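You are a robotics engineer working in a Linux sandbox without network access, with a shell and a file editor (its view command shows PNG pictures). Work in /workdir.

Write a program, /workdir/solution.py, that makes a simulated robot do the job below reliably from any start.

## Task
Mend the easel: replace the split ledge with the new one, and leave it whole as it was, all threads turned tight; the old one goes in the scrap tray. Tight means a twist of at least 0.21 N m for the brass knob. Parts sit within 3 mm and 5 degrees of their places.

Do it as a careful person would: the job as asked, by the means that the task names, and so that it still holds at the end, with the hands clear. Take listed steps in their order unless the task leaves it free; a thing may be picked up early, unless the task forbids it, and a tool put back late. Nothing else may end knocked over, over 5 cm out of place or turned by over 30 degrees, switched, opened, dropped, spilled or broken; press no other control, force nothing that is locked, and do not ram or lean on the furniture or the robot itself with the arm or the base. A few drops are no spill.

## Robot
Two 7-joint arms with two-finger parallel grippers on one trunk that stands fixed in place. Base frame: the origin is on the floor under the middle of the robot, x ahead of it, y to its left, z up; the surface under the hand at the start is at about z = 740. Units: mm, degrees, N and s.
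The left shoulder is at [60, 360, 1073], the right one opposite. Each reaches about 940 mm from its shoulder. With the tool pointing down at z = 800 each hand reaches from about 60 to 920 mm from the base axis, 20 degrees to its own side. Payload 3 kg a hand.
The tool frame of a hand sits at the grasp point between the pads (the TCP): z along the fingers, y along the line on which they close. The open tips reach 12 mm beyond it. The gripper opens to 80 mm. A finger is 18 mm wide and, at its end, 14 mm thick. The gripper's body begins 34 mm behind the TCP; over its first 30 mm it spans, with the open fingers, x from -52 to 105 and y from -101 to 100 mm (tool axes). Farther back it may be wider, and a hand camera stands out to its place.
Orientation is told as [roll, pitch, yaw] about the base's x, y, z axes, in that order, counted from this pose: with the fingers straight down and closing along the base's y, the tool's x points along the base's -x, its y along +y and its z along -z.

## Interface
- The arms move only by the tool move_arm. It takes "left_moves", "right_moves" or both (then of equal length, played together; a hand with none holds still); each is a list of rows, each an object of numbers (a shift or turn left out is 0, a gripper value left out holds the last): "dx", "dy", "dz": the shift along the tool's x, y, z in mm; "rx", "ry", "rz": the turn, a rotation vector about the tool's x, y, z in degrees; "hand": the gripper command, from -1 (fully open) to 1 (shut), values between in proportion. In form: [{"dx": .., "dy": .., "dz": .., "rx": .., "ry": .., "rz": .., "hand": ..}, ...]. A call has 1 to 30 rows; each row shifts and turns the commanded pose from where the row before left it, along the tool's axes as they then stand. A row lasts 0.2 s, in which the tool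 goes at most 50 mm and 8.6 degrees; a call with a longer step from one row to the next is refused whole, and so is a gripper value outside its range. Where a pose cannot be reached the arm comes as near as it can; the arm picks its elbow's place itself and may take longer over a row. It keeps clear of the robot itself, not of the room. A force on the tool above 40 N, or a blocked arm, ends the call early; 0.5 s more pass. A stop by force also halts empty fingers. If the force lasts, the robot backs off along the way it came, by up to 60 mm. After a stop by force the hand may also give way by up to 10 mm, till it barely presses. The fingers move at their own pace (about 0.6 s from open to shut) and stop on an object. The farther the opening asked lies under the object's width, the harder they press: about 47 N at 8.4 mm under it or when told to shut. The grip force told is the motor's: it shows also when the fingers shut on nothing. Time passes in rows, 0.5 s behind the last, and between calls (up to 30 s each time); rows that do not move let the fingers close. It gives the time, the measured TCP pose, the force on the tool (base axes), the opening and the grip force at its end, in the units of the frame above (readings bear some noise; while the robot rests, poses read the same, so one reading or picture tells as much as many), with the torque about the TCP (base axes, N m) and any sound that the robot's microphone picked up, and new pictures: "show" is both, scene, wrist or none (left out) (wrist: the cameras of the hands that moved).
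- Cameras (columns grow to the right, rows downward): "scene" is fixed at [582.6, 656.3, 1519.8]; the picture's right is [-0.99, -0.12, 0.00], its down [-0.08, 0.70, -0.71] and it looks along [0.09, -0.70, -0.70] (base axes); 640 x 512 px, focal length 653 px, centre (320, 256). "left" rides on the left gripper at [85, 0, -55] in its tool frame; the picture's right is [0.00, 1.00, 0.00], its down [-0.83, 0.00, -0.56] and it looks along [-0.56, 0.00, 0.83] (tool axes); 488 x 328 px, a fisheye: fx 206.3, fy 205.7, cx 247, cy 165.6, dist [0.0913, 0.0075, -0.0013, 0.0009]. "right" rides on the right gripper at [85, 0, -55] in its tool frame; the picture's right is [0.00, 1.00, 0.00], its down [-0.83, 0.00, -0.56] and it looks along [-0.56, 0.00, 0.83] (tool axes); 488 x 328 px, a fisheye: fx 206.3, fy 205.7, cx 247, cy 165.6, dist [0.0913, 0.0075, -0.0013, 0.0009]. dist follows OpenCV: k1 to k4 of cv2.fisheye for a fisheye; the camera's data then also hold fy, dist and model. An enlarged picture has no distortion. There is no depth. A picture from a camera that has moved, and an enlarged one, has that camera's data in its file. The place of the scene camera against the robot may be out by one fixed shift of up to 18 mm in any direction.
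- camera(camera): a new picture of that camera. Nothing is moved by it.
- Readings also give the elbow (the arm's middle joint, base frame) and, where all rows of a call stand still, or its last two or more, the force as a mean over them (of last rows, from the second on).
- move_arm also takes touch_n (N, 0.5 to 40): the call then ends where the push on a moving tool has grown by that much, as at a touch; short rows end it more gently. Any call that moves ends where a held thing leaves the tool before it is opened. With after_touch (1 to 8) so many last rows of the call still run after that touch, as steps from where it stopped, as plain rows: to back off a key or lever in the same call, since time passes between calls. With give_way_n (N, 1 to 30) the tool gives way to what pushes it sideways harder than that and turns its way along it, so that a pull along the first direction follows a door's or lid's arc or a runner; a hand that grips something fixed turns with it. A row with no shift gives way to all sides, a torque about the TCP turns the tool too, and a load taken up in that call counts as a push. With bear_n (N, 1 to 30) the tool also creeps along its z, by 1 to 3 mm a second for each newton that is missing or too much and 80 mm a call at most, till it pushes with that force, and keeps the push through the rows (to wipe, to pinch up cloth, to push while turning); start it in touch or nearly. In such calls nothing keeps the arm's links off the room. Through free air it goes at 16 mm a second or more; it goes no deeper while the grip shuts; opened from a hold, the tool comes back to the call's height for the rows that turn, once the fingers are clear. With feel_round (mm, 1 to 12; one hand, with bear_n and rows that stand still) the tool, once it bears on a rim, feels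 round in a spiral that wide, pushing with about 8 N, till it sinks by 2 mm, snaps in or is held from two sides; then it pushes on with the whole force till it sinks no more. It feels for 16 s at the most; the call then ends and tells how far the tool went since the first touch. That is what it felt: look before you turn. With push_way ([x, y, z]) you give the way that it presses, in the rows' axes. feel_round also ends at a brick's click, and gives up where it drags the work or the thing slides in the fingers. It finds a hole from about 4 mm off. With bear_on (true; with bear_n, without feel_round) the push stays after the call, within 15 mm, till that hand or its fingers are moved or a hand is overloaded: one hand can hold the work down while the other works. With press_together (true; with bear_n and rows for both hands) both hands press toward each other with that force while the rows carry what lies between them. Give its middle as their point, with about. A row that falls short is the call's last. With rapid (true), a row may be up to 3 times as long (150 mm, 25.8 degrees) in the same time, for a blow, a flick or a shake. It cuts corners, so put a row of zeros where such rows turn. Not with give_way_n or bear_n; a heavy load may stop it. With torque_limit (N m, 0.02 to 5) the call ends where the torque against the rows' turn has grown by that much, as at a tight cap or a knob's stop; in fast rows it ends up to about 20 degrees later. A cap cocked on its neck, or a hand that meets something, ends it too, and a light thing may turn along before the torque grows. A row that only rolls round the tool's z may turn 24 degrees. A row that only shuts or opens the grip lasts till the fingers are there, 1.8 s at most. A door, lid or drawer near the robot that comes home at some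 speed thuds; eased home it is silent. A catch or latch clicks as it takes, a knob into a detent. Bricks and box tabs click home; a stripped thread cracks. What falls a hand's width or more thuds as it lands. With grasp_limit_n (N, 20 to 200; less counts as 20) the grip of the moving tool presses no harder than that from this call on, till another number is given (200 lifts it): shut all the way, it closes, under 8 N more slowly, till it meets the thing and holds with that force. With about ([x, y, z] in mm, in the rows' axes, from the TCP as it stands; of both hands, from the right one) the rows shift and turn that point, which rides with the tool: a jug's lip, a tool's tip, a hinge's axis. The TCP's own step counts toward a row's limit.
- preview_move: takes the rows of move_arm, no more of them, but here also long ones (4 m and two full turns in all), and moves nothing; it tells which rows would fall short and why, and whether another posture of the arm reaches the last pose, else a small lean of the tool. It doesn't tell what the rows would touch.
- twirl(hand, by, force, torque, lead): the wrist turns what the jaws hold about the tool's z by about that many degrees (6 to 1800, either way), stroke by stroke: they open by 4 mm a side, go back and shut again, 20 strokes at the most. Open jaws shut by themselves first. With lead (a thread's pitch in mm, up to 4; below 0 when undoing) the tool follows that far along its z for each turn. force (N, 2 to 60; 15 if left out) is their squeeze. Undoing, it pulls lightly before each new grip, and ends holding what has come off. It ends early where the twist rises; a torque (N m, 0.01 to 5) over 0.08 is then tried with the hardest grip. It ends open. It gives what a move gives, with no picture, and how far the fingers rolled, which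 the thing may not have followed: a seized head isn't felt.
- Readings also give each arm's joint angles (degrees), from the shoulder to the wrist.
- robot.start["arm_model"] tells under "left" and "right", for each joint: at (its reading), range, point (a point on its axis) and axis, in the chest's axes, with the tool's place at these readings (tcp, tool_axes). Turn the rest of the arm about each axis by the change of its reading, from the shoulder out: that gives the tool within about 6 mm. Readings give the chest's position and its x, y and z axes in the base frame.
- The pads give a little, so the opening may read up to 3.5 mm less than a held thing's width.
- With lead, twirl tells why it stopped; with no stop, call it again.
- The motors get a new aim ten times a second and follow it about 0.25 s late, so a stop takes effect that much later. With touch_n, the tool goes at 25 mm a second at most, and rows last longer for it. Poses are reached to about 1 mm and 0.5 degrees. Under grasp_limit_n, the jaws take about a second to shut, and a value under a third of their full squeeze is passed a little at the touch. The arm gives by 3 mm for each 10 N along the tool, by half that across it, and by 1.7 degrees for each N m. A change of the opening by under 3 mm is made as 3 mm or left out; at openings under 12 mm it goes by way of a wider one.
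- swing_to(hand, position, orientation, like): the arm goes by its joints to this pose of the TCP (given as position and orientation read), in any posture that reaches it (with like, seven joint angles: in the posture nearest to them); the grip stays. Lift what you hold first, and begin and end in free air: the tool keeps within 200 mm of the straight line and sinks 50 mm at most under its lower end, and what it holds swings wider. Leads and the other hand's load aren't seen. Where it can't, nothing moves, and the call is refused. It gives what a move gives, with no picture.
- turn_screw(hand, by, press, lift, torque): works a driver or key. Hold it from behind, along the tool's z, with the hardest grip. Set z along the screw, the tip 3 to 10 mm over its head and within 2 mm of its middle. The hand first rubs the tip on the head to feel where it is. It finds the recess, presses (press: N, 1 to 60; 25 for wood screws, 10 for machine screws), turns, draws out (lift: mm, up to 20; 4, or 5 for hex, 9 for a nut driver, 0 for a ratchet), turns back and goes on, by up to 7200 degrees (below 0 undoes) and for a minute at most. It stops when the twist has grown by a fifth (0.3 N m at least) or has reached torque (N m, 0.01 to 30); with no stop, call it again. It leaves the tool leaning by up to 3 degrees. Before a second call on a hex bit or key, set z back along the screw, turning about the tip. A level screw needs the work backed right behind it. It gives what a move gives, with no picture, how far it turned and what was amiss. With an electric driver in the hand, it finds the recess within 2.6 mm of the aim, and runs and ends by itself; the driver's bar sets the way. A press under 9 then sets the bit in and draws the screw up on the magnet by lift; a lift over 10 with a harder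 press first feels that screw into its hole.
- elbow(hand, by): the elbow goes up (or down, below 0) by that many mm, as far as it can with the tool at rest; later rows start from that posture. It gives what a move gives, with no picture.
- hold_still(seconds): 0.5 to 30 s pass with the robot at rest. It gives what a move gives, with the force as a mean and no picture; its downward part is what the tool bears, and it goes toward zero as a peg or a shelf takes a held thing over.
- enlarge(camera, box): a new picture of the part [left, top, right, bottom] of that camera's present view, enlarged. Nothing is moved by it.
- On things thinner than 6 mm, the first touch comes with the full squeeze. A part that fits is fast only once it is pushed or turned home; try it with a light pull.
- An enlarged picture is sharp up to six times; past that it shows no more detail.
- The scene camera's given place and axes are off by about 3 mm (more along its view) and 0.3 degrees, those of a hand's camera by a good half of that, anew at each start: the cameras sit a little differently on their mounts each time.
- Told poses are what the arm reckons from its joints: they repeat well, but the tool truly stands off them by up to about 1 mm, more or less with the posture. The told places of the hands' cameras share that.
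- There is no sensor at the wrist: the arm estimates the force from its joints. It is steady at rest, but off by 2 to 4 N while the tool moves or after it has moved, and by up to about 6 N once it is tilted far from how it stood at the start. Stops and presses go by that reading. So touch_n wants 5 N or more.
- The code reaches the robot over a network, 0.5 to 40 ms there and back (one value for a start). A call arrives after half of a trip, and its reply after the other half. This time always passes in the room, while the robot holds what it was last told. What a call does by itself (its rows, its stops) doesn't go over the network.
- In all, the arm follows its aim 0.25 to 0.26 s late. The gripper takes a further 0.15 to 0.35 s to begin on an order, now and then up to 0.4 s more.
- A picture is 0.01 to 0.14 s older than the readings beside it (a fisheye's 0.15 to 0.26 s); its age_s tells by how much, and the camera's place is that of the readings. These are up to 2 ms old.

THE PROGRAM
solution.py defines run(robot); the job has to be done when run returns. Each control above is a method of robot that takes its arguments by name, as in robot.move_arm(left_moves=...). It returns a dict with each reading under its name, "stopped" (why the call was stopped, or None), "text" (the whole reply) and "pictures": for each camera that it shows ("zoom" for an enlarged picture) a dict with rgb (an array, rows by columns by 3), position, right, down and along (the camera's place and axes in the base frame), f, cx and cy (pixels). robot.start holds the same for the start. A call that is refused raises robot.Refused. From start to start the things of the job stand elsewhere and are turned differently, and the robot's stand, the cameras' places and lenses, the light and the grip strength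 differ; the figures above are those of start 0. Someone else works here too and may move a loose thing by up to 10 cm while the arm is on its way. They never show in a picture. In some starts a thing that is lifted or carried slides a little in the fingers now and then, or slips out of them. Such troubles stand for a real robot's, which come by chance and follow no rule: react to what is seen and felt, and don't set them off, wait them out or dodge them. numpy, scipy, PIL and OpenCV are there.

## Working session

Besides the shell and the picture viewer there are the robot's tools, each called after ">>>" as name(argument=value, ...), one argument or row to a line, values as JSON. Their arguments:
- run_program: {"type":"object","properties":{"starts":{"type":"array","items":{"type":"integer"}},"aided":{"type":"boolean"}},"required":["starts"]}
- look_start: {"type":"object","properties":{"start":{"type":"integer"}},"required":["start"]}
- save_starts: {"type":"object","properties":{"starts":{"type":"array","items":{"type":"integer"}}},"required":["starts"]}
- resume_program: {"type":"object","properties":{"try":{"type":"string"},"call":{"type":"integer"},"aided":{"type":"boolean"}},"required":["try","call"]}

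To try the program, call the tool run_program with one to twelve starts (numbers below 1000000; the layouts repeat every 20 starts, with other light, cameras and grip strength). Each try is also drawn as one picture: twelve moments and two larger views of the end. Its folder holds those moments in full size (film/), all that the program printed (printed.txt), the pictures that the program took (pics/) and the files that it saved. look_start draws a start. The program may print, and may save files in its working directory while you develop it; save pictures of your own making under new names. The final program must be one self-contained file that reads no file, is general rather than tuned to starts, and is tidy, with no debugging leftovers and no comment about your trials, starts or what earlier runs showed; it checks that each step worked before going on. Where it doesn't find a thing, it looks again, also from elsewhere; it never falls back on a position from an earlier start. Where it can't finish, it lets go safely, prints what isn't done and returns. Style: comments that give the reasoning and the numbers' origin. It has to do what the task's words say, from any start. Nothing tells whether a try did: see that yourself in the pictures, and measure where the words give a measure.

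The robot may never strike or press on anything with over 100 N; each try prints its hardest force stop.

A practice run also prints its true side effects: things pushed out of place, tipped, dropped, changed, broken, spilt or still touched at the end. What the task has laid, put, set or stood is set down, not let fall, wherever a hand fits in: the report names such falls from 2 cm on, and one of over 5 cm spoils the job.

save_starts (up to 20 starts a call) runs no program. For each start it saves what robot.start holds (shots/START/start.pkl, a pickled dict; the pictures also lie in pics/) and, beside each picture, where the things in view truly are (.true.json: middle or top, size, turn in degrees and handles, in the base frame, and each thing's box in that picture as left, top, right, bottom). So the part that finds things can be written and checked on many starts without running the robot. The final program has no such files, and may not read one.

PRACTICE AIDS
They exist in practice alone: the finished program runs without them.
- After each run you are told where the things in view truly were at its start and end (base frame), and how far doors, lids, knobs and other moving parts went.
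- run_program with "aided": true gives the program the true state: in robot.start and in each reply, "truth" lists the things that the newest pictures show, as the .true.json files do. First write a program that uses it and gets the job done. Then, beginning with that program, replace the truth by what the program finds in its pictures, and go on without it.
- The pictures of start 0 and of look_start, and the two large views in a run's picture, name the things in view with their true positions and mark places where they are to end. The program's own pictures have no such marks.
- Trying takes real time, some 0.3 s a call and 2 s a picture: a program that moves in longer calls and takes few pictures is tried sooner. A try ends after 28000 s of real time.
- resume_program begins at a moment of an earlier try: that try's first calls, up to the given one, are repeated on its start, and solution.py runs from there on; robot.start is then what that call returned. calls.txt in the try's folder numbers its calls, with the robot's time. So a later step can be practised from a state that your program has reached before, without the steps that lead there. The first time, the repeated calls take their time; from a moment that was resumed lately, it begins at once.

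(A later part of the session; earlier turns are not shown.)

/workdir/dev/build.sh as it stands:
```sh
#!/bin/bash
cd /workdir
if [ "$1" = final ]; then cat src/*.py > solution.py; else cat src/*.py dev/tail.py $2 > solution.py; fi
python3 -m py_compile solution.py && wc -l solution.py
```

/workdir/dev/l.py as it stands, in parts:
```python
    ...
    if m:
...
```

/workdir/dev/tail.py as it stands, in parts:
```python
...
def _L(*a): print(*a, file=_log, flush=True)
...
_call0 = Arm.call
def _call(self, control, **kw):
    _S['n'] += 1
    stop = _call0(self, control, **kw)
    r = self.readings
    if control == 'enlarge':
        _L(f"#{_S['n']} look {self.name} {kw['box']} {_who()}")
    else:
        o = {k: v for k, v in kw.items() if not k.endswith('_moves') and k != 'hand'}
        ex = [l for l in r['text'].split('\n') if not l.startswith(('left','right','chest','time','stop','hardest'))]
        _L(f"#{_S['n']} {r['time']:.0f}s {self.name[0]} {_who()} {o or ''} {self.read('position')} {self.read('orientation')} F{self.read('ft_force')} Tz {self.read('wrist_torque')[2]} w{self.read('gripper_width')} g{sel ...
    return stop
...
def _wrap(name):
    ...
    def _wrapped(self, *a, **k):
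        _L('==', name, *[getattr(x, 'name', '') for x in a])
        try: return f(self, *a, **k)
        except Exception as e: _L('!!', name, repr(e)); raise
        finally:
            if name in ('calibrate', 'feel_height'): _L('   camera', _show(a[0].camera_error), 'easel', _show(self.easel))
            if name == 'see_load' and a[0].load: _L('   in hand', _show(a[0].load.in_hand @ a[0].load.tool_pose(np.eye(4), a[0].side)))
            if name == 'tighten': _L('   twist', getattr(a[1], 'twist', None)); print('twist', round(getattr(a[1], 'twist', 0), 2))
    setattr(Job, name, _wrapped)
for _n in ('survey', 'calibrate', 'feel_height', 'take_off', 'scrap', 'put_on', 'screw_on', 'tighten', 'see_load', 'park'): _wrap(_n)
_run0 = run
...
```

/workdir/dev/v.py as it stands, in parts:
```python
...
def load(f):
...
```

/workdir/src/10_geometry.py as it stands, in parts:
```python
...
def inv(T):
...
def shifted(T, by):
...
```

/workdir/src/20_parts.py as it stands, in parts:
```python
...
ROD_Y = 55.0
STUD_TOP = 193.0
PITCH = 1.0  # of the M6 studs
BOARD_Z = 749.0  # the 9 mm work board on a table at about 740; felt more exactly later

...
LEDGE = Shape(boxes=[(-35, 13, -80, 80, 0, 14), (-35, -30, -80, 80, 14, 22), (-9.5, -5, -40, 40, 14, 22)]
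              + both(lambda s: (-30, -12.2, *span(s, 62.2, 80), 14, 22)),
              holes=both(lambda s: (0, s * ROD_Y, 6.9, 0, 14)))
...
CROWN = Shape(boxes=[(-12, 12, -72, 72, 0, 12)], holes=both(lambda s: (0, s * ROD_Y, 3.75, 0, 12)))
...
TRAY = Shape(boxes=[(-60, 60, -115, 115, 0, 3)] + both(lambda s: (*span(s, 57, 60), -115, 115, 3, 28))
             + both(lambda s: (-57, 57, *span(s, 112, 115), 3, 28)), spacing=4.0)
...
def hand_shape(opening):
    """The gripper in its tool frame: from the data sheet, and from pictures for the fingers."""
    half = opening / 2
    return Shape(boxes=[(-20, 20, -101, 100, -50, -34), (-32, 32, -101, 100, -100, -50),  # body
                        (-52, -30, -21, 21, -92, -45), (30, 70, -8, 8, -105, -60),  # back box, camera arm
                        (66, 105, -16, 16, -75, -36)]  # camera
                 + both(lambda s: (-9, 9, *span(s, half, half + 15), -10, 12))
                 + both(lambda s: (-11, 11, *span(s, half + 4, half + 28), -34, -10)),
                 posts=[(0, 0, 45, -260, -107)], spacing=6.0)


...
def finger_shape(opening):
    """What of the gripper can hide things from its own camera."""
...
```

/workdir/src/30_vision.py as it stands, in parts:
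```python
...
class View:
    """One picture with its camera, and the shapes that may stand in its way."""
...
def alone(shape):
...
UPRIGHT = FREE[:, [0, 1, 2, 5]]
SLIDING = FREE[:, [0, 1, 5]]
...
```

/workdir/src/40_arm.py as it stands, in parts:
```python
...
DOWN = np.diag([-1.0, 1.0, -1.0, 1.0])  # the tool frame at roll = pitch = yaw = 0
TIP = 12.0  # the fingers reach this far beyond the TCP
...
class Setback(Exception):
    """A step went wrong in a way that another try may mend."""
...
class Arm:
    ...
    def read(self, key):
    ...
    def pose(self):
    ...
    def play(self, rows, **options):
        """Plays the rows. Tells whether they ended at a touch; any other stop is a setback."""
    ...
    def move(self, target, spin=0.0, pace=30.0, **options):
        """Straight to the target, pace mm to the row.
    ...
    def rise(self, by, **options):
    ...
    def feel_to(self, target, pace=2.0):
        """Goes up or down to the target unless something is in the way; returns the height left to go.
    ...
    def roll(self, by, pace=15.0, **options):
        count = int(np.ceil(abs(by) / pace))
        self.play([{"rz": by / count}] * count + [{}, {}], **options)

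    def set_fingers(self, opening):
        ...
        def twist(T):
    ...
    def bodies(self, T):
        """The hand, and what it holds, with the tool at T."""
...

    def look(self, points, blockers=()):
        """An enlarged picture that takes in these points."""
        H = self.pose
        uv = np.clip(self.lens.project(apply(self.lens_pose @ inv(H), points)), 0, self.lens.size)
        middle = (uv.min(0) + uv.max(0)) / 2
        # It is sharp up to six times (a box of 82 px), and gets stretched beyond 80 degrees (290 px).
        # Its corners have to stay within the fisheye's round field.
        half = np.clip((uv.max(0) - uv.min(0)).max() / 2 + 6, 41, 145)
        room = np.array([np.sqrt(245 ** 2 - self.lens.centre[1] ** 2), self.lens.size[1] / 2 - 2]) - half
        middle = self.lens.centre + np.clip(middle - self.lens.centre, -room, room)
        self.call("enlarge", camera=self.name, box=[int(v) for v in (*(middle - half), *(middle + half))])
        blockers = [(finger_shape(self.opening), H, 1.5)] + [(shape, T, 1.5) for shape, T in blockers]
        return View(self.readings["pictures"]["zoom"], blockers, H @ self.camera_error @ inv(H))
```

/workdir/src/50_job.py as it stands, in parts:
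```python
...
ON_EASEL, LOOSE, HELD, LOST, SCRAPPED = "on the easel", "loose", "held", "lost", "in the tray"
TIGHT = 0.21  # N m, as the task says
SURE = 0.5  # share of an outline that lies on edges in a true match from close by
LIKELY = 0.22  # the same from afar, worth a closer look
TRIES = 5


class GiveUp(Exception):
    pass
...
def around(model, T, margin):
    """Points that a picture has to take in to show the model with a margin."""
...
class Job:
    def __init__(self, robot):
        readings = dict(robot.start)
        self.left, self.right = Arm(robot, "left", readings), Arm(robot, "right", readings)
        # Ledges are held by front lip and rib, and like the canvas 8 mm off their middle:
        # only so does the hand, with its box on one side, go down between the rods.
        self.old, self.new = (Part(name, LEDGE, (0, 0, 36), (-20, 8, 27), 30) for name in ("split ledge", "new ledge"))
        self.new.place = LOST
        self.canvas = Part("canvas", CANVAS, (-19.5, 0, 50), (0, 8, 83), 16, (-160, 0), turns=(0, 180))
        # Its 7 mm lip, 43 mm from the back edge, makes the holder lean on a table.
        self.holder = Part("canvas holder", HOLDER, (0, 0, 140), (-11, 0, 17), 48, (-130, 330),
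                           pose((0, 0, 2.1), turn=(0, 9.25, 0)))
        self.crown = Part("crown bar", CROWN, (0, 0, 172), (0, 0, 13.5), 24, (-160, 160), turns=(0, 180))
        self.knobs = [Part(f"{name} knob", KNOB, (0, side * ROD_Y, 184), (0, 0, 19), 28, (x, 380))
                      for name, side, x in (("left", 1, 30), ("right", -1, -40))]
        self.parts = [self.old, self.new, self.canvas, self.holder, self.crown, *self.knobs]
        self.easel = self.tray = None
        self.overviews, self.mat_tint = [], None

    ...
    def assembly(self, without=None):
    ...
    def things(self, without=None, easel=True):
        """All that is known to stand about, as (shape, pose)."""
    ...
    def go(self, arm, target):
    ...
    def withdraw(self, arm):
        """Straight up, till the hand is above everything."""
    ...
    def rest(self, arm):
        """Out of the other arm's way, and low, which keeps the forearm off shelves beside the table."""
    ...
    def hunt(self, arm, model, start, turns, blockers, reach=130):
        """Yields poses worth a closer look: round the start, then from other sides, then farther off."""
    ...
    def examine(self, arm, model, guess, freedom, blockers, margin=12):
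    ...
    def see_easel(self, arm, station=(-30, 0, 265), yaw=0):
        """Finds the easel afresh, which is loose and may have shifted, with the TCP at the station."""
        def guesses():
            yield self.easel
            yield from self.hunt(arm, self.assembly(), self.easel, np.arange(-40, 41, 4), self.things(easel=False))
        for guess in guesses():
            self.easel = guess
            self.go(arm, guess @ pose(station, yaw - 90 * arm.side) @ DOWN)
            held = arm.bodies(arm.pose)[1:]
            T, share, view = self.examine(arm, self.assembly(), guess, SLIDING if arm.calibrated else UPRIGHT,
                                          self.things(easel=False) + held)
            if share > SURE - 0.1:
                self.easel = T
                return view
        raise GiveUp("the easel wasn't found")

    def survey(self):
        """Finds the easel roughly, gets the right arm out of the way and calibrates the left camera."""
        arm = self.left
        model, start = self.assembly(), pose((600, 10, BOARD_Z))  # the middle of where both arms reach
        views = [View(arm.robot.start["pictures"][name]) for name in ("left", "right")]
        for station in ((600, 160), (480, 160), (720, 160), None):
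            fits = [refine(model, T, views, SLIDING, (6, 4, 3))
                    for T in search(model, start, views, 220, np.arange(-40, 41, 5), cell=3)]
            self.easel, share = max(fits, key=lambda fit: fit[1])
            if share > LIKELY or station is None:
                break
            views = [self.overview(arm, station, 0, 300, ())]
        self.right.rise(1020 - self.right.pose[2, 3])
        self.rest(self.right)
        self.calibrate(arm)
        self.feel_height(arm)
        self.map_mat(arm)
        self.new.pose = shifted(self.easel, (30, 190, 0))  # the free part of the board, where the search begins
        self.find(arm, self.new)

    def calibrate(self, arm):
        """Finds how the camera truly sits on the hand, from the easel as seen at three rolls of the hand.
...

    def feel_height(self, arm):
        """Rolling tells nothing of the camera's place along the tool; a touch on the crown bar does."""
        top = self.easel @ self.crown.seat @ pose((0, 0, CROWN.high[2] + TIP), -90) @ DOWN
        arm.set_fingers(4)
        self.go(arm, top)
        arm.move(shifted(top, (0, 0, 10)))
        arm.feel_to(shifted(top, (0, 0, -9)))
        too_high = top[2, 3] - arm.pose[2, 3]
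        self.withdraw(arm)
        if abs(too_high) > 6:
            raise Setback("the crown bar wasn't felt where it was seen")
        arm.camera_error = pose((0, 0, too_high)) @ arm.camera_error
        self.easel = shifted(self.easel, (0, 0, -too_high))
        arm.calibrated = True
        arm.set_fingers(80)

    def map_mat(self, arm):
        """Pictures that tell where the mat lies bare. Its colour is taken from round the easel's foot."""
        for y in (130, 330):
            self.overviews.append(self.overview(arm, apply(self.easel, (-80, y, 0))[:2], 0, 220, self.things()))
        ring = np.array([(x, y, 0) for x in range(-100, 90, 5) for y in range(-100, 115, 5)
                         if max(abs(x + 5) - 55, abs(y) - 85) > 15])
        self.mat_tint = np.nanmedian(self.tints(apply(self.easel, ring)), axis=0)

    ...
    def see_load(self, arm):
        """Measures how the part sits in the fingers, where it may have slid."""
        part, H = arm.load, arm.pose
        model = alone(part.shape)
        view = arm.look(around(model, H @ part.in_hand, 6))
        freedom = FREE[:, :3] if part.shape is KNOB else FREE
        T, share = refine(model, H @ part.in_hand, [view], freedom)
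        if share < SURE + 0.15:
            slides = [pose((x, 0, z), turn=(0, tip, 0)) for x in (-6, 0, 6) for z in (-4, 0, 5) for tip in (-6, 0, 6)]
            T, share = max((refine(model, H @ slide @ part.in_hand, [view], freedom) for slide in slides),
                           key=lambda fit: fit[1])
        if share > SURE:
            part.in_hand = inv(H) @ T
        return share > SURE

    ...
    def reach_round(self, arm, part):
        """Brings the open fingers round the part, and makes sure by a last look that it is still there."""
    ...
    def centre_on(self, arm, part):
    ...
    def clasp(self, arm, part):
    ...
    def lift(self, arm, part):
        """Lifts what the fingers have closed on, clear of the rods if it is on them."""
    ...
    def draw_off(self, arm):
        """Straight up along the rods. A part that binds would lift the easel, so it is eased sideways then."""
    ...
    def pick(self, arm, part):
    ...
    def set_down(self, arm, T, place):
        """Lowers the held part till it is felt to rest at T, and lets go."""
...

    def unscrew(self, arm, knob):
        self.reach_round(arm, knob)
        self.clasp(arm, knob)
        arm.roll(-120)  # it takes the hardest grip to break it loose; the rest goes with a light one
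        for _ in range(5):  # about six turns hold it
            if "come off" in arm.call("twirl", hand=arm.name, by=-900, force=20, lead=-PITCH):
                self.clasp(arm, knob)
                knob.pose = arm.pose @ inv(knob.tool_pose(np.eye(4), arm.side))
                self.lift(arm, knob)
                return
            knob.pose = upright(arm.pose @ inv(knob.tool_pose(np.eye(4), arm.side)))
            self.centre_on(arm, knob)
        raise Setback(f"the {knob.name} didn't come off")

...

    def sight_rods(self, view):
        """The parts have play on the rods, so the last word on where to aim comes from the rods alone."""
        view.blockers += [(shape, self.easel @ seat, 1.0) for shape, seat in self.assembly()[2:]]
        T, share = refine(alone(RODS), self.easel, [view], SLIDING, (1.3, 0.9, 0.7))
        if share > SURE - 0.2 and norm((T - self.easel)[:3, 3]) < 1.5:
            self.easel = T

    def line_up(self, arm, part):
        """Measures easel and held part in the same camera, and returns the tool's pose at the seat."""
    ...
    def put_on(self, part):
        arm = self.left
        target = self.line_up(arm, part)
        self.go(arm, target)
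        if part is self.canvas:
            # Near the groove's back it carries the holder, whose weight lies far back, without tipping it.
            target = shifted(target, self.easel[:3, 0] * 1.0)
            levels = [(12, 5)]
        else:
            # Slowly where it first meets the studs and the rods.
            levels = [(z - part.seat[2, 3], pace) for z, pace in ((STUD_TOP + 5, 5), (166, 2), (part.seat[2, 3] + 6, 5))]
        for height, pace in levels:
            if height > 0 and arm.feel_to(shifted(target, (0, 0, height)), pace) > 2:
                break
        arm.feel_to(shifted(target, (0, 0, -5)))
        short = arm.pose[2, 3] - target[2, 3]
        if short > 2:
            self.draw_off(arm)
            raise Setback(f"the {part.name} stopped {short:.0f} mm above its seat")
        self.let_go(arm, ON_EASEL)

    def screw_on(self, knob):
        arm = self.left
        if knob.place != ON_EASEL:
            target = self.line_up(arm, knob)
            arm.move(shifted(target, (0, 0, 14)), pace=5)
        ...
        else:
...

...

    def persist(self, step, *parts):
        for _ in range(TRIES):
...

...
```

```bash
cd /workdir; cat shots/8/pics/000_scene.true.json | python3 -c "
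import json,sys
d=json.load(sys.stdin)
print([k for k in d])
for t in d['things']: print({k:v for k,v in t.items() if k!='box'})"; cut -c1-200 runs/010_start8/printed.txt | head -60
```

```text
['time_s', 'things']
{'name': 'new ledge', 'centre': [703.0, 201.0, 760.0], 'size': [160.0, 48.0, 22.0], 'yaw': -170.0, 'tilt': 0, 'foot_top_z': [749.0, 771.0]}
{'name': 'little canvas', 'centre': [653.0, 35.0, 844.0], 'size': [120.0, 16.0, 90.0], 'yaw': -90.0, 'tilt': 0, 'foot_top_z': [799.0, 889.0]}
{'name': 'canvas holder', 'centre': [661.0, 35.0, 892.0], 'size': [144.0, 48.0, 21.0], 'yaw': -90.0, 'tilt': 0, 'foot_top_z': [882.0, 903.0]}
{'name': 'crown bar', 'centre': [672.0, 35.0, 927.0], 'size': [144.0, 24.0, 12.0], 'yaw': -90.0, 'tilt': 0, 'foot_top_z': [921.0, 933.0]}
{'name': 'brass knob', 'centre': [672.0, 90.0, 945.0], 'size': [28.0, 28.0, 25.0], 'yaw': -90.0, 'tilt': 0, 'foot_top_z': [933.0, 958.0]}
{'name': 'brass knob', 'centre': [672.0, -20.0, 945.0], 'size': [28.0, 28.0, 25.0], 'yaw': -90.0, 'tilt': 0, 'foot_top_z': [933.0, 958.0]}
{'name': 'split ledge', 'centre': [661.0, 35.0, 796.0], 'size': [160.0, 48.0, 22.0], 'yaw': -90.0, 'tilt': 0, 'foot_top_z': [785.0, 807.0]}
{'name': 'easel scrap', 'top': [567.0, -200.0, 753.0], 'size': [224.0, 114.0], 'yaw': -90.0}
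grip 18 | 211.1 l [522.0, 365.9, 767.6] [0.1, 0.1, -89.9] F [-0.7, 0.8, 0.2] Tz -0.07 w 26.8 41.4  
go [672.  91. 955.] | 217.2 l [671.6, 91.4, 957.5] [0.1, 0.1, -89.9] F [-1.6, -0.1, 0.6] Tz 0.05 w 26.8 41.5 STOP in row 1 (left hand): the force on the tool changed by as much as was asked; the c 
   truth [([672.0, 91.0, 951.0], 60.0, 0), ([492.0, -45.0, 761.0], -115.0, 0)]
q7 -61.9
back | 218.9 l [672.1, 90.4, 955.9] [0.0, 0.0, -10.8] F [1.5, -1.2, 3.2] Tz -0.54 w 26.6 41.8  
   truth [([672.0, 91.0, 951.0], 63.0, 0), ([492.0, -45.0, 761.0], -115.0, 0)]
fwd | 220.4 l [671.6, 90.1, 955.7] [0.0, -0.2, -90.0] F [-1.7, -1.9, 4.9] Tz -0.06 w 26.6 41.3  
   truth [([672.0, 91.0, 951.0], -16.0, 0), ([492.0, -45.0, 761.0], -115.0, 0)]
fwd | 221.9 l [671.3, 90.3, 955.5] [0.0, -0.2, -169.8] F [-4.8, -0.2, 5.4] Tz -0.01 w 26.6 41.0  
   truth [([672.0, 91.0, 951.0], -96.0, 0), ([492.0, -45.0, 761.0], -115.0, 0)]
fwd | 223.5 l [671.6, 90.8, 955.3] [0.0, -0.1, 110.3] F [-2.2, 1.3, 4.1] Tz -0.02 w 26.6 41.2  
   truth [([672.0, 91.0, 951.0], -176.0, 0), ([492.0, -45.0, 761.0], -115.0, 0)]
twirl 890.0 6 | 285.8 l [671.5, 90.8, 952.4] [-0.6, -0.3, 120.0] F [-0.9, 0.2, 0.6] Tz -0.07 w 42.2 0.0  
None
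   truth [([672.0, 91.0, 948.0], 13.0, 0), ([492.0, -45.0, 761.0], -115.0, 0), ([667.0, 36.0, 845.0], -90.0, 0)]
twirl 900.0 6 | 348.7 l [670.8, 91.4, 950.4] [-1.0, 0.1, 119.5] F [-0.7, -0.1, 0.8] Tz -0.12 w 42.2 0.0  
None
   truth [([671.0, 91.0, 946.0], -167.0, 0), ([492.0, -45.0, 761.0], -115.0, 0), ([667.0, 36.0, 845.0], -90.0, 0)]
twirl 312.0 5 | 397.4 l [671.5, 90.7, 950.8] [0.3, 1.0, -134.7] F [-1.7, 0.1, 0.5] Tz -0.1 w 42.9 0.1 STOP t at the wrist rose to the torque asked for 
the twist at the wrist rose to the torque asked for
   truth [([672.0, 91.0, 945.0], 41.0, 0), ([492.0, -45.0, 761.0], -115.0, 0), ([667.0, 36.0, 845.0], -90.0, 0)]
time: 397.4
left_position: [671.5, 90.7, 950.8]
left_orientation: [0.3, 1.0, -134.7]
left_ft_force: [-1.7, 0.1, 0.5]
left_mean force: [-1.72, 0.04, 0.45]
left_wrist_torque: [0.03, 0.03, -0.1]
left_gripper_width: 42.9
left_grip_force: 0.1
left_joint angles: [1.7, 30.0, 25.8, 98.1, -16.4, 55.0, -100.9]
left_elbow: [281.0, 318.0, 1310.0]
right_position: [571.0, -193.6, 930.3]
right_orientation: [0.0, 0.1, 89.7]
right_ft_force: [-0.8, 0.3, -0.2]
right_mean force: [-0.69, 0.36, -0.14]
right_wrist_torque: [-0.09, 0.02, -0.03]
right_gripper_width: 49.7
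right_grip_force: 0.0
right_joint angles: [-6.9, 10.5, 25.0, 129.0, -6.8, 41.7, -66.8]
right_elbow: [194.9, -341.1, 1370.0]
chest position: [0.3, -0.0, 1073.0]
chest axes: [[1.0, 0.0, 0.0], [0.0, 1.0, 0.0], [0.0, 0.0, 1.0]]
hardest press of base, trunk or arm so far: 35 N
stops so far: 1
fingers rolled: 312.0
strokes: 5
stopped: the twist at the wrist rose to the torque asked for
```

```bash
cd /workdir; for s in 4 5 8 14; do echo start $s; grep -E "clasp" runs/014_start$s/log.txt | grep -oE "w[0-9.]+ g[0-9.]+" | tr '\n' ' '; echo; done; python3 dev/l.py 014_start14 44 62 | cut -c1-220; grep -n "left the tool" runs/014_start14/log.txt | cut -c1-400; tail -5 runs/014_start14/calls.txt | cut -c1-200
```

```text
start 4
w26.8 g39.9 w25.8 g39.6 w26.8 g39.6 w27.0 g38.8 w23.0 g39.3 w47.2 g40.1 w15.6 g39.7 
start 5
w26.9 g43.2 w26.9 g41.5 w26.9 g43.3 w26.9 g41.0 w23.1 g42.8 w47.3 g43.3 w15.6 g43.1 
start 8
w26.8 g47.1 w26.8 g45.1 w26.6 g46.5 w26.6 g45.0 w23.1 g47.0 w47.3 g46.6 w15.6 g46.9 
start 14
w27.0 g34.7 w27.0 g34.1 w27.0 g34.9 w27.0 g34.1 w23.2 g35.0 w47.3 g35.2 w15.7 g35.2 
#44 224s l unscrew/centre_on/move T [524.4 90.1 958.6] [0. 0. 30.8] F[1.1 0. 0.2] Tz 0.08 w42.3 g0.1 q7 62 
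#45 256s l take_off/unscrew {'by': -900, 'force': 20, 'lead': -1.0} [522.6 90.1 964.1] [-0.2 0. 61.] F[2.4 1.4 0.1] Tz -0.01 w27.3 g20.8 q7 92 STOP it has come off its thread and is still he
#46 257s l unscrew/clasp/set_fingers [522.6 90.1 963.9] [-0.2 0. 61.] F[2.3 1.4 0.1] Tz 0.02 w27.0 g34.1 q7 92 
#47 258s l draw_off/feel_to/move T [522.6 90.1 967.7] [-0.2 0. 61.] F[1.5 2.2 1.6] Tz 0.12 w27.0 g34.6 q7 92 
#48 259s l withdraw/rise/move [522.7 90.1 984.1] [-0.2 0. 61.] F[2.9 0.7 0.9] Tz -0.03 w27.0 g34.4 q7 92 
== park left
#49 264s l go/travel/move [552.2 414.5 983.1] [0.1 0.1 -89.6] F[1.3 1.9 -0.2] Tz 0.08 w27.0 g34.3 q7 -95 
#50 266s l go/travel/move [552.7 414.7 819.9] [-0.1 0.1 -90.] F[1.8 1.6 0.6] Tz 0.19 w27.0 g34.2 q7 -101 
== see_load left
     fit v51 KNOB [553.68 413.82 800.64] [0.1 0.1 0.] share 0.89 moved [1.02 -0.91 -0.26] (1)
 in hand [-0.91 1.02 0.26] [0. 0. -0.]
#52 267s l set_down/feel_to/move T [552.6 415.5 807.2] [-0.1 0.1 -90.1] F[1. 1.9 0.4] Tz 0.24 w0.0 g25.4 q7 -101 STOP row 3: the held thing left the tool; the commanded pose is now the measu
!! park Setback('the left knob slipped out of the fingers')
!! take_off Setback('the left knob slipped out of the fingers')
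#53 268s l withdraw/rise/move [552.6 415.2 811.9] [-0.1 0.1 -90.1] F[2.3 2.8 -0.8] Tz -0.04 w0.0 g25.6 q7 -101 
== take_off left knob
#54 270s l go/travel/move [553.5 414.8 1050.9] [-0.1 0.1 -90.] F[1.5 2. 0.2] Tz -0.14 w0.0 g25.9 q7 -95 
     fit v55 KNOB [553.77 414.17 750.1] [0. 0. -0.1] share 0.73 moved [0.19 -0.45 0.] (5)
#56 273s l go/travel/move [554.5 413.9 838.3] [-0.1 0.1 -90.1] F[1.5 2.2 3.4] Tz 0.27 w0.0 g25.5 q7 -99 
     fit v57 KNOB [553.69 414.29 750.1] [0. 0. -0.1] share 0.98 moved [-0.08 0.12 0.] (1)
== take_off right knob
#58 275s l unscrew/reach_round/set_fingers [554.4 413.9 838.5] [-0.1 0.1 -90.1] F[1.5 2.2 3.3] Tz 0.24 w46.4 g0.2 q7 -99 
#59 277s l go/travel/move [554. 414.4 990.3] [-0.1 0.1 -90.] F[3.7 0.9 1.5] Tz 0.19 w46.4 g0.0 q7 -96 
#60 280s l go/travel/move [523.5 -21.1 1006.1] [0.1 -0.2 -89.9] F[1. 3. 1.6] Tz 0.05 w46.4 g0.0 q7 -48 
     fit v61 EASEL [523.87 34.42 750.1] [0. 0. -0.15] share 0.77 moved [-0.14 -0.37 0.] (1)
#62 282s l go/travel/move [523.8 -20.2 990.8] [0.1 -0.3 -89.9] F[2.2 2.9 1.2] Tz 0.17 w46.4 g0.1 q7 -48 
97:#52 267s l take_off/park/set_down/feel_to/move {'touch_n': 6.0} [552.6 415.5 807.2] [ -0.1   0.1 -90.1] F[1.  1.9 0.4] Tz 0.24 w0.0 g25.4 q7 -101 STOP stopped in row 3 (left hand): the held thing left the tool; the commanded pose is now the measured one 
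158 654.0 s move_arm
159 654.1 s enlarge
160 660.0 s move_arm
161 663.2 s move_arm
162 663.2 s enlarge
```

```bash
cd /workdir; cp -r src /tmp/src_014; python3 - <<'EOF'
import re
def sub(f,a,b,n=1):
    s=open(f).read(); assert s.count(a)>=1,(f,a); 
    if n==1: assert s.count(a)==1,(f,a,s.count(a))
    open(f,'w').write(s.replace(a,b))
def between(f,a,b,new):
    s=open(f).read(); i=s.index(a); j=s.index(b,i) if b else len(s); open(f,'w').write(s[:i]+new+s[j:])
P='src/20_parts.py';A='src/40_arm.py';J='src/50_job.py'
sub(P,"posts=[(0, 0, 45, -260, -107)]","posts=[(0, 0, 44, -260, -112)]")
sub(P,"PITCH = 1.0  # of the M6 studs\n","KNOB_Z = 184.0  # a knob that is screwed home; its thread takes 6 mm higher\n")
sub(A,"count = int(np.ceil(abs(by) / pace))","count = int(abs(by) / pace) + 1")
sub(A,"def look(self, points, blockers=()):","def look(self, points, blockers=(), at_load=False):")
sub(A,"""        blockers = [(finger_shape(self.opening), H, 1.5)] + [(shape, T, 1.5) for shape, T in blockers]
        return View(self.readings["pictures"]["zoom"], blockers, H @ self.camera_error @ inv(H))""",
"""        blockers = [(finger_shape(self.opening), H), *blockers, *([] if at_load else self.bodies(H)[1:])]
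        return View(self.readings["pictures"]["zoom"], [(shape, T, 1.5) for shape, T in blockers],
                    H @ self.camera_error @ inv(H))""")
sub(J,"view = arm.look(around(model, H @ part.in_hand, 6))","view = arm.look(around(model, H @ part.in_hand, 6), at_load=True)")
sub(J,"""            held = arm.bodies(arm.pose)[1:]
            T, share, view = self.examine(arm, self.assembly(), guess, SLIDING if arm.calibrated else UPRIGHT,
                                          self.things(easel=False) + held)
""","""            freedom = SLIDING if arm.calibrated else UPRIGHT
            T, share, view = self.examine(arm, self.assembly(), guess, freedom, self.things(easel=False))
""")
sub(J,"(0, side * ROD_Y, 184)","(0, side * ROD_Y, KNOB_Z)")
sub(J,"((\"left\", 1, 30), (\"right\", -1, -40))","((\"left\", 1, 10), (\"right\", -1, -50))")
sub(J,"        self.right.rise(1020 - self.right.pose[2, 3])\n","        self.right.rise(min(1020 - self.right.pose[2, 3], 0))\n")
sub(J,"""        self.calibrate(arm)
        self.feel_height(arm)
""","""        self.calibrate(arm)
        self.settle_height(arm, self.feel_floor(arm))
""")
between(J,"    def feel_height(self, arm):","    def map_mat",'''    def feel_floor(self, arm):
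        """The true height of the board, from a touch on the crown bar."""
        top = self.easel @ self.crown.seat @ pose((0, 0, CROWN.high[2] + TIP), -90) @ DOWN
        arm.set_fingers(4)
        self.go(arm, top)
        arm.move(shifted(top, (0, 0, 10)))
        arm.feel_to(shifted(top, (0, 0, -9)))
        error = arm.pose[2, 3] - top[2, 3]
        self.withdraw(arm)
        arm.set_fingers(80)
        if abs(error) > 6:
            raise Setback("the crown bar wasn't felt where it was seen")
        return self.floor + error

    def settle_height(self, arm, floor):
        """Rolling tells nothing of the camera's place along the tool; the board's true height does."""
        arm.camera_error = pose((0, 0, self.floor - floor)) @ arm.camera_error
        self.easel = shifted(self.easel, (0, 0, floor - self.floor))
        arm.calibrated = True

''')
between(J,"    def unscrew(self, arm, knob):","    def sight_rods",'''    def begin_stroke(self, arm, knob, way):
        """Takes the open fingers round the knob to where the last joint has a stroke before it; way 1 tightens."""
        arm.set_fingers(knob.opening)
        arm.roll(arm.side * (arm.read("joint angles")[6] - arm.mid_roll) - way * STROKE / 2)
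        self.centre_on(arm, knob)
        knob.seat[2, 3] = knob.pose[2, 3] - self.floor

    def comes_off(self, arm):
        """A light pull: the arm gives 3 mm for 10 N, so 2.5 mm make 8 N on a knob that its thread holds."""
        start, idle = arm.pose, arm.read("ft_force")[2]
        arm.play([{"dz": -2.5}, {}, {}])
        if idle - arm.read("ft_force")[2] < 4 and arm.feel_to(shifted(start, (0, 0, 10))) < 2:
            return True
        arm.play([{"dz": 2.5}])
        return False

    def unscrew(self, arm, knob):
        self.reach_round(arm, knob)
        for stroke in range(24):  # twice what its six turns take
            self.begin_stroke(arm, knob, -1)
            knob.in_hand = inv(arm.pose) @ knob.pose
            # It takes the hardest grip to break it loose. A light one slips harmlessly at the thread's end.
            arm.set_fingers(0 if stroke % 8 == 0 and knob.seat[2, 3] < KNOB_Z + 2 else LIGHT_GRIP)
            arm.roll(-STROKE)
            if stroke >= 8:
                self.clasp(arm, knob)
                if self.comes_off(arm):
                    knob.pose = arm.pose @ knob.in_hand
                    knob.seat[2, 3] = KNOB_Z
                    self.lift(arm, knob)
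                    return
        raise Setback(f"the {knob.name} didn't come off")

    def scrap(self, part):
        arm = self.right
        if not arm.calibrated:
            self.rest(self.left)
            floor = self.floor
            self.calibrate(arm)
            self.settle_height(arm, floor)
        self.pick(arm, part)
        self.find_tray(arm)
        if not self.set_down(arm, self.tray @ pose((-LEDGE.middle[0], 0, 4)), SCRAPPED):
            raise Setback(f"the {part.name} met something above the tray's floor")
        self.rest(arm)

    def find_tray(self, arm):
        start = shifted(self.easel, (-100, -220, 0))  # the search begins on the right arm's part of the board
        for guess in self.hunt(arm, alone(TRAY), start, np.arange(-90, 90, 4), self.things()):
            T, share, _ = self.examine(arm, alone(TRAY), guess, SLIDING, self.things())
            if share > SURE - 0.1:
                self.tray = T
                return
        raise GiveUp("the scrap tray wasn't found")

''')
sub(J,"""        if short > 2:
            self.draw_off(arm)
            raise Setback(f"the {part.name} stopped {short:.0f} mm above its seat")""","""        if abs(short) > 2.5:
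            self.draw_off(arm)
            raise Setback(f"the {part.name} stopped {short:+.0f} mm from the height of its seat")""")
between(J,"    def screw_on(self, knob):","    def persist",'''    def start_thread(self, arm, knob):
        target = self.line_up(arm, knob)
        arm.move(shifted(target, (0, 0, 14)), pace=5)
        arm.feel_to(shifted(target, (0, 0, 1)), pace=1.5)
        # Its thread takes about 6 mm above the seat; 9 mm above, it stands on the stud's tip.
        if not 3.5 < arm.pose[2, 3] - target[2, 3] < 7.7:
            self.withdraw(arm)
            raise Setback(f"the {knob.name} missed its stud")
        arm.play([{"dz": 0.1, "rz": 8}] * 12, about=knob.in_hand[:3, 3].tolist())
        arm.load, knob.place, knob.pose = None, ON_EASEL, arm.pose @ knob.in_hand

    def screw_on(self, knob):
        arm = self.left
        if knob.place == ON_EASEL:
            self.reach_round(arm, knob)
        else:
            self.start_thread(arm, knob)
        for _ in range(20):
            self.begin_stroke(arm, knob, 1)
            if knob.seat[2, 3] > KNOB_Z + 1.2:
                arm.set_fingers(LIGHT_GRIP)
                arm.roll(STROKE)
            elif self.tighten(arm, knob) > TIGHT + 0.04:
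                arm.set_fingers(knob.opening)
                self.withdraw(arm)
                return
        raise Setback(f"the {knob.name} didn't come tight")

    def tighten(self, arm, knob):
        """A slow stroke with the hardest grip, whose pads slip before the thread suffers. Returns the twist."""
        def step(by):
            arm.roll(by)
            return arm.read("wrist_torque")[2]
        idle = np.mean([step(2) for _ in range(6)])
        self.clasp(arm, knob)
        twists = []
        for _ in range(24):
            twists.append(step(7) - idle)
            if len(twists) >= 10 and np.mean(twists[-8:]) > TIGHT + 0.04:
                break
        self.twists = np.array(twists)
        # The pads ride over the head's corners, and the knob keeps the twist of the peaks.
        return np.percentile(twists[-12:], 75)

''')
sub(J,"TRIES = 5\n","TRIES = 5\nSTROKE = 180.0  # of the wrist at a knob: well within the last joint's 330 degrees\nLIGHT_GRIP = 22.5  # 4.5 mm under the knob's width across its flats: about half the full squeeze\n")
T='dev/tail.py'
sub(T,"('calibrate', 'feel_height')","('calibrate', 'settle_height')")
sub(T,"'calibrate', 'feel_height', 'take_off'","'calibrate', 'settle_height', 'take_off'")
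sub(T,"if name == 'tighten': _L('   twist', getattr(a[1], 'twist', None)); print('twist', round(getattr(a[1], 'twist', 0), 2))",
      "if name == 'tighten': _L('   twist', getattr(self, 'twists', None))\n            if name == 'screw_on': print('twist', getattr(self, 'twists', [])[-12:])")
sub(T,"    stop = _call0(self, control, **kw)\n","    stop = _call0(self, control, **kw)\n    _S['text'] = self.readings['text']\n")
sub(T,"_L('!!', name, repr(e)); raise","_L('!!', name, repr(e)); 'fell short' in repr(e) and _L(_S['text']); raise")
sub(T,"if not l.startswith(('left','right','chest','time','stop','hardest'))]","if not l.startswith(('left','right','chest','time','stop','hardest'))]")
EOF
dev/build.sh dev
```

```text
1223 solution.py
```

>>> run_program(
  starts=[4,5,8,14],
)

```text
start 4: the program ran to its end; ended at 838 s after 448 calls; force stops 0; side effects: easel holder is still touched; picture: runs/015_start4/film.png
truly, at the start (base frame, mm): new ledge middle [721.0, 179.0, 760.0], turned 136.0 degrees; little canvas middle [703.0, -15.0, 844.0], turned -90.0 degrees; canvas holder middle [711.0, -15.0, 892.0], turned -90.0 degrees; crown bar middle [722.0, -15.0, 927.0], turned -90.0 degrees; brass knob middle [722.0, 40.0, 945.0], turned -90.0 degrees; brass knob middle [722.0, -70.0, 945.0], turned -90.0 degrees; split ledge middle [711.0, -15.0, 796.0], turned -90.0 degrees; easel scrap top [617.0, -250.0, 753.0], turned -90.0 degrees; scrap tray middle [617.0, -250.0, 763.0], turned -90.0 degrees
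truly, at the end (base frame, mm): new ledge middle [687.0, -14.0, 796.0], turned -96.0 degrees; little canvas middle [679.0, -13.0, 844.0], turned -96.0 degrees; canvas holder middle [446.0, 86.0, 975.0], turned -90.0 degrees; crown bar middle [556.0, 163.0, 755.0], turned -96.0 degrees; brass knob middle [730.0, 366.0, 761.0], turned -12.0 degrees; brass knob middle [628.0, 370.0, 761.0], turned -177.0 degrees; split ledge middle [616.0, -246.0, 764.0], turned -90.0 degrees; easel scrap top [617.0, -249.0, 753.0], turned -90.0 degrees; scrap tray middle [617.0, -249.0, 763.0], turned -90.0 degrees; easel foot middle [693.0, -13.0, 845.0], turned -96.0 degrees; repair job board middle [676.0, -14.0, 744.0], turned -90.0 degrees
Trying again: the left knob slipped out of the fingers.
Trying again: the right knob was no longer where it had been seen.
Trying again: the new ledge slipped out of the fingers.
Trying again: the canvas slipped out of the fingers.
Not finished: the easel wasn't found.
real 925 cpu 142 calls 448

start 5: the program ran to its end; ended at 492 s after 295 calls; force stops 0; side effects: easel holder is still touched; picture: runs/015_start5/film.png
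truly, at the start (base frame, mm): new ledge middle [564.0, 201.0, 760.0], turned 45.0 degrees; little canvas middle [453.0, -15.0, 844.0], turned -90.0 degrees; canvas holder middle [461.0, -15.0, 892.0], turned -90.0 degrees; crown bar middle [472.0, -15.0, 927.0], turned -90.0 degrees; brass knob middle [472.0, 40.0, 945.0], turned -90.0 degrees; brass knob middle [472.0, -70.0, 945.0], turned -90.0 degrees; split ledge middle [461.0, -15.0, 796.0], turned -90.0 degrees; easel scrap top [367.0, -250.0, 753.0], turned -90.0 degrees
truly, at the end (base frame, mm): new ledge middle [564.0, 201.0, 760.0], turned 45.0 degrees; little canvas middle [448.0, -23.0, 844.0], turned -86.0 degrees; canvas holder middle [305.0, 299.0, 807.0], turned -86.0 degrees; crown bar middle [297.0, 128.0, 755.0], turned -86.0 degrees; brass knob middle [484.0, 365.0, 761.0], turned -7.0 degrees; brass knob middle [396.0, 365.0, 761.0], turned 9.0 degrees; split ledge middle [457.0, -21.0, 796.0], turned -86.0 degrees; easel scrap top [367.0, -251.0, 753.0], turned -90.0 degrees; scrap tray middle [367.0, -251.0, 763.0], turned -90.0 degrees; easel foot middle [463.0, -20.0, 845.0], turned -86.0 degrees; repair job board middle [427.0, -16.0, 744.0], turned -90.0 degrees
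Trying again: the left arm fell short of its aim.
Trying again: the left arm fell short of its aim.
Trying again: the left arm fell short of its aim.
Trying again: the left arm fell short of its aim.
Trying again: the left arm fell short of its aim.
Not finished: the left arm fell short of its aim.
real 580 cpu 36 calls 295

start 8: the program ran to its end; ended at 1271 s after 781 calls; force stops 0; side effects: none; picture: runs/015_start8/film.png
truly, at the start (base frame, mm): new ledge middle [703.0, 201.0, 760.0], turned -170.0 degrees; little canvas middle [653.0, 35.0, 844.0], turned -90.0 degrees; canvas holder middle [661.0, 35.0, 892.0], turned -90.0 degrees; crown bar middle [672.0, 35.0, 927.0], turned -90.0 degrees; brass knob middle [672.0, 90.0, 945.0], turned -90.0 degrees; brass knob middle [672.0, -20.0, 945.0], turned -90.0 degrees; split ledge middle [661.0, 35.0, 796.0], turned -90.0 degrees; easel scrap top [567.0, -200.0, 753.0], turned -90.0 degrees
truly, at the end (base frame, mm): new ledge middle [689.0, 34.0, 796.0], turned -93.0 degrees; little canvas middle [680.0, 34.0, 844.0], turned -93.0 degrees; canvas holder middle [689.0, 34.0, 892.0], turned -93.0 degrees; crown bar middle [700.0, 34.0, 927.0], turned -92.0 degrees; brass knob middle [702.0, 89.0, 945.0], turned 123.0 degrees; brass knob middle [697.0, -21.0, 945.0], turned -55.0 degrees; split ledge middle [568.0, -202.0, 764.0], turned -90.0 degrees; easel scrap top [568.0, -201.0, 753.0], turned -90.0 degrees; scrap tray middle [568.0, -201.0, 763.0], turned -90.0 degrees; repair job board middle [628.0, 34.0, 744.0], turned -90.0 degrees; easel foot middle [695.0, 35.0, 845.0], turned -93.0 degrees; shirt tray middle [922.0, 555.0, 785.0], turned -90.0 degrees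; yellow shirt middle [924.0, 559.0, 776.0], its own corners (two of the hem, then the upper outer ends) [[819.0, 544.0, 746.0], [908.0, 519.0, 746.0], [993.0, 498.0, 752.0], [853.0, 615.0, 745.0]], the middle of its top edge [1025.0, 609.0, 752.0], 21% lying open; leaflet middle [945.0, 100.0, 873.0], turned -90.0 degrees
twist [0.05 0.03 0.19 0.13 0.24 0.41 0.33 0.18 0.37 0.11 0.19 0.22]
twist [0.22 0.11 0.21 0.17 0.33 0.26 0.19 0.15 0.25 0.36 0.25 0.37]
real 1411 cpu 85 calls 781

start 14: the program ran to its end; ended at 679 s after 384 calls; force stops 0; side effects: none; picture: runs/015_start14/film.png
truly, at the start (base frame, mm): new ledge middle [646.0, 102.0, 759.0], turned 74.0 degrees; little canvas middle [502.0, 35.0, 844.0], turned -90.0 degrees; canvas holder middle [511.0, 35.0, 892.0], turned -90.0 degrees; crown bar middle [522.0, 35.0, 927.0], turned -90.0 degrees; brass knob middle [522.0, 90.0, 945.0], turned -90.0 degrees; brass knob middle [522.0, -20.0, 945.0], turned -90.0 degrees; split ledge middle [511.0, 35.0, 796.0], turned -90.0 degrees; easel scrap top [417.0, -200.0, 753.0], turned -90.0 degrees; leaflet middle [840.0, -46.0, 873.0], turned -97.0 degrees
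truly, at the end (base frame, mm): new ledge middle [702.0, 79.0, 751.0], turned 87.0 degrees; little canvas middle [370.0, 21.0, 794.0], turned -86.0 degrees; canvas holder middle [367.0, 350.0, 756.0], turned -86.0 degrees; crown bar middle [359.0, 180.0, 755.0], turned -86.0 degrees; brass knob middle [531.0, 414.0, 761.0], turned 171.0 degrees; brass knob middle [448.0, 419.0, 761.0], turned -9.0 degrees; split ledge middle [417.0, -201.0, 764.0], turned -90.0 degrees; easel scrap top [418.0, -200.0, 753.0], turned -90.0 degrees; scrap tray middle [418.0, -200.0, 763.0], turned -90.0 degrees; leaflet middle [850.0, -48.0, 873.0], turned -98.0 degrees; easel foot middle [524.0, 31.0, 845.0], turned -86.0 degrees; repair job board middle [478.0, 35.0, 744.0], turned -90.0 degrees
Trying again: the left knob slipped out of the fingers.
Trying again: the new ledge was no longer where it had been seen.
Trying again: something was in the way to the new ledge.
Trying again: something was in the way to the new ledge.
Trying again: something was in the way to the new ledge.
Trying again: something was in the way to the new ledge.
Not finished: something was in the way to the new ledge.
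real 747 cpu 89 calls 384
```

```bash
cd /workdir; for s in 8 4 5 14; do echo "--- $s"; python3 dev/l.py 015_start$s 28 2000 | grep -E "^==|^!!|EASEL" | grep -vE "see_load|park|tighten" | cut -c1-95; done
```

```text
--- 8
     fit v31 EASEL [672.59 34.33 749.6] [0. 0. -0.14] share 0.79 moved [-0.01 0.17 0.] (1)
== take_off right knob
     fit v133 EASEL [681.75 40.14 749.6] [0. 0. -4.72] share 0.76 moved [0.16 -0.19 0.] (3)
== take_off crown bar
     fit v242 EASEL [683.11 33.78 749.6] [0. 0. 1.41] share 0.58 moved [-0.63 0.64 0.] (3)
== take_off canvas holder
     fit v262 EASEL [683.18 32.89 749.6] [0. 0. 1.04] share 0.43 moved [0.07 -0.9 0.] (3)
== take_off canvas
     fit v282 EASEL [684.08 32.25 749.6] [0. 0. 1.36] share 0.65 moved [-0.1 0.36 0.] (3)
== scrap split ledge
== calibrate right
     fit v303 EASEL [682.68 34.82 750.17] [0. 0. 1.57] share 0.69 moved [-1.4 2.57 0.57] (3)
     fit v305 EASEL [682.1 33.92 749.19] [-0.26 -0.06 1.43] share 0.67 moved [-0.58 -0.9 -0.98]
     fit v307 EASEL [681.79 32.88 748.05] [-0.07 0.01 1.36] share 0.70 moved [-0.89 -1.94 -2.13
     fit v309 EASEL [684.45 34.02 750.44] [0.03 -0.03 1.65] share 0.69 moved [1.77 -0.81 0.27] 
== settle_height right 
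     fit v312 EASEL [683.74 33.4 749.6] [0. 0. 1.37] share 0.62 moved [0.84 -0.12 0.] (3)
== put_on new ledge
     fit v344 EASEL [682.6 33.15 749.6] [0. 0. 1.51] share 0.55 moved [-1.14 -0.25 0.] (3)
== put_on canvas
     fit v367 EASEL [683.34 32.94 749.6] [0. 0. 1.28] share 0.75 moved [0.31 0.05 0.] (1)
== put_on canvas holder
     fit v390 EASEL [683.43 32.42 749.6] [0. 0. 1.01] share 0.62 moved [0. -0.48 0.] (3)
== put_on crown bar
     fit v414 EASEL [683.39 32.51 749.6] [0. 0. 1.12] share 0.58 moved [0.36 -0.09 0.] (3)
== screw_on left knob
     fit v437 EASEL [683.3 32.47 749.6] [0. 0. 1.48] share 0.62 moved [0.08 -0.13 0.] (3)
== screw_on right knob
     fit v589 EASEL [697.02 39.13 749.6] [0. 0. -6.53] share 0.77 moved [0.24 -0.13 0.] (3)
--- 4
== take_off left knob
     fit v32 EASEL [720.25 -15.2 749.2] [0. 0. -0.1] share 0.61 moved [-0.58 -0.47 0.] (3)
!! take_off Setback('the left knob slipped out of the fingers')
== take_off left knob
== take_off right knob
     fit v148 EASEL [720.08 0.31 749.2] [0. 0. 8.5] share 0.79 moved [-0.17 -0.49 0.] (3)
!! take_off Setback('the right knob was no longer where it had been seen')
== take_off right knob
     fit v166 EASEL [716.69 -3.02 749.2] [0. 0. 6.14] share 0.80 moved [-3.38 -3.33 0.] (1)
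== take_off crown bar
     fit v259 EASEL [696.63 -14.19 749.2] [0. 0. -6.17] share 0.61 moved [-4.07 1.83 0.] (3)
== take_off canvas holder
     fit v279 EASEL [696.5 -13.41 749.2] [0. 0. -6.05] share 0.55 moved [-0.13 0.78 0.] (3)
== take_off canvas
     fit v299 EASEL [695.98 -14.2 749.2] [0. 0. -6.16] share 0.61 moved [-0.52 -0.79 0.] (3)
== scrap split ledge
== calibrate right
     fit v320 EASEL [697.37 -14.29 755.18] [0. 0. -5.86] share 0.60 moved [0.39 -0.09 5.98] (5)
     fit v322 EASEL [697.24 -14.88 754.18] [0.03 0.06 -6.] share 0.62 moved [-0.14 -0.59 -0.99]
     fit v324 EASEL [699.62 -11.78 752.88] [0.07 0.05 -6.02] share 0.68 moved [-0.75 0.51 -2.3]
     fit v326 EASEL [695.33 -12.38 751.59] [0.3 -0.13 -5.83] share 0.69 moved [0.95 -0.09 -3.58
== settle_height right 
     fit v329 EASEL [696.72 -12.84 749.2] [0. 0. -6.02] share 0.62 moved [-0.48 -0.23 0.] (3)
== put_on new ledge
!! put_on Setback('the new ledge slipped out of the fingers')
== put_on new ledge
     fit v374 EASEL [695.9 -14.86 749.2] [0. 0. -5.78] share 0.50 moved [1.19 -0.03 0.] (3)
== put_on canvas
!! put_on Setback('the canvas slipped out of the fingers')
== put_on canvas
     fit v411 EASEL [696.65 -14.13 749.2] [0. 0. -5.94] share 0.49 moved [0.66 0.69 0.] (3)
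== put_on canvas holder
     fit v434 EASEL [695.95 -15.41 749.2] [0. 0. -5.98] share 0.36 moved [-0.75 -1.2 0.] (3)
     fit v436 EASEL [587.81 -72.57 749.2] [0. 0. 0.54] share 0.11 moved [1.11 -2.36 0.] (5)
     fit v438 EASEL [667.8 -6.09 749.2] [0. 0. -6.27] share 0.19 moved [-0.9 0.12 0.] (5)
     fit v440 EASEL [662.66 -145.35 749.2] [0. 0. 3.39] share 0.12 moved [-0.04 -1.14 0.] (5)
     fit v442 EASEL [589.41 70.04 749.2] [0. 0. 1.66] share 0.13 moved [0.71 0.25 0.] (5)
     fit v444 EASEL [526.11 73.42 749.2] [0. 0. -0.1] share 0.24 moved [-0.59 -0.37 0.] (5)
     fit v446 EASEL [533. 88.47 749.2] [0. 0. -0.53] share 0.07 moved [0.88 -0.95 0.] (3)
     fit v448 EASEL [533.13 101.02 749.2] [0. 0. -0.95] share 0.07 moved [-0.05 1.49 0.] (3)
!! put_on GiveUp("the easel wasn't found")
--- 5
== take_off left knob
     fit v32 EASEL [471.73 -16.18 749.6] [0. 0. -0.12] share 0.76 moved [-0.04 -0.25 0.] (1)
== take_off right knob
     fit v139 EASEL [470.39 -15.17 749.6] [0. 0. 0.69] share 0.79 moved [-1.33 1.01 0.] (1)
== take_off crown bar
     fit v246 EASEL [467.59 -20.81 749.6] [0. 0. 4.07] share 0.62 moved [0.19 0.36 0.] (3)
== take_off canvas holder
     fit v266 EASEL [467.47 -21.5 749.6] [0. 0. 3.97] share 0.56 moved [-0.12 -0.7 0.] (3)
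!! take_off Setback('the left arm fell short of its aim')
== take_off canvas holder
!! take_off Setback('the left arm fell short of its aim')
== take_off canvas holder
!! take_off Setback('the left arm fell short of its aim')
== take_off canvas holder
!! take_off Setback('the left arm fell short of its aim')
== take_off canvas holder
!! take_off Setback('the left arm fell short of its aim')
--- 14
== take_off left knob
     fit v32 EASEL [524.28 35.29 750.2] [0. 0. 0.26] share 0.74 moved [0.37 0.18 0.] (1)
!! take_off Setback('the left knob slipped out of the fingers')
== take_off left knob
== take_off right knob
     fit v129 EASEL [527.78 35.94 750.2] [0. 0. -1.79] share 0.79 moved [3.5 0.65 0.] (1)
== take_off crown bar
     fit v238 EASEL [530.83 31.08 750.2] [0. 0. 4.06] share 0.71 moved [0.06 0.14 0.] (3)
== take_off canvas holder
     fit v258 EASEL [531.45 30.98 750.2] [0. 0. 3.99] share 0.61 moved [0.61 -0.1 0.] (3)
== take_off canvas
     fit v278 EASEL [530.64 31.17 750.2] [0. 0. 3.91] share 0.67 moved [-0.81 0.19 0.] (1)
== scrap split ledge
== calibrate right
     fit v299 EASEL [528.82 30.26 751.82] [0. 0. 4.03] share 0.64 moved [0.11 -0.83 2.81] (5)
     fit v301 EASEL [528.41 30.09 751.65] [-0.3 0.25 4.02] share 0.66 moved [-0.1 0.83 -2.56] (
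     fit v303 EASEL [529.36 30.25 751.48] [-0.24 0.07 3.93] share 0.60 moved [0.54 -0.01 -0.34]
     fit v305 EASEL [528.63 31.7 751.39] [0.01 0.01 4.27] share 0.63 moved [-0.19 1.44 -0.43] (
== settle_height right 
     fit v308 EASEL [529.2 30.83 750.2] [0. 0. 3.93] share 0.65 moved [0.01 -0.52 0.] (1)
== put_on new ledge
!! put_on Setback('the new ledge was no longer where it had been seen')
== put_on new ledge
!! put_on Setback('something was in the way to the new ledge')
== put_on new ledge
!! put_on Setback('something was in the way to the new ledge')
== put_on new ledge
!! put_on Setback('something was in the way to the new ledge')
== put_on new ledge
!! put_on Setback('something was in the way to the new ledge')
```

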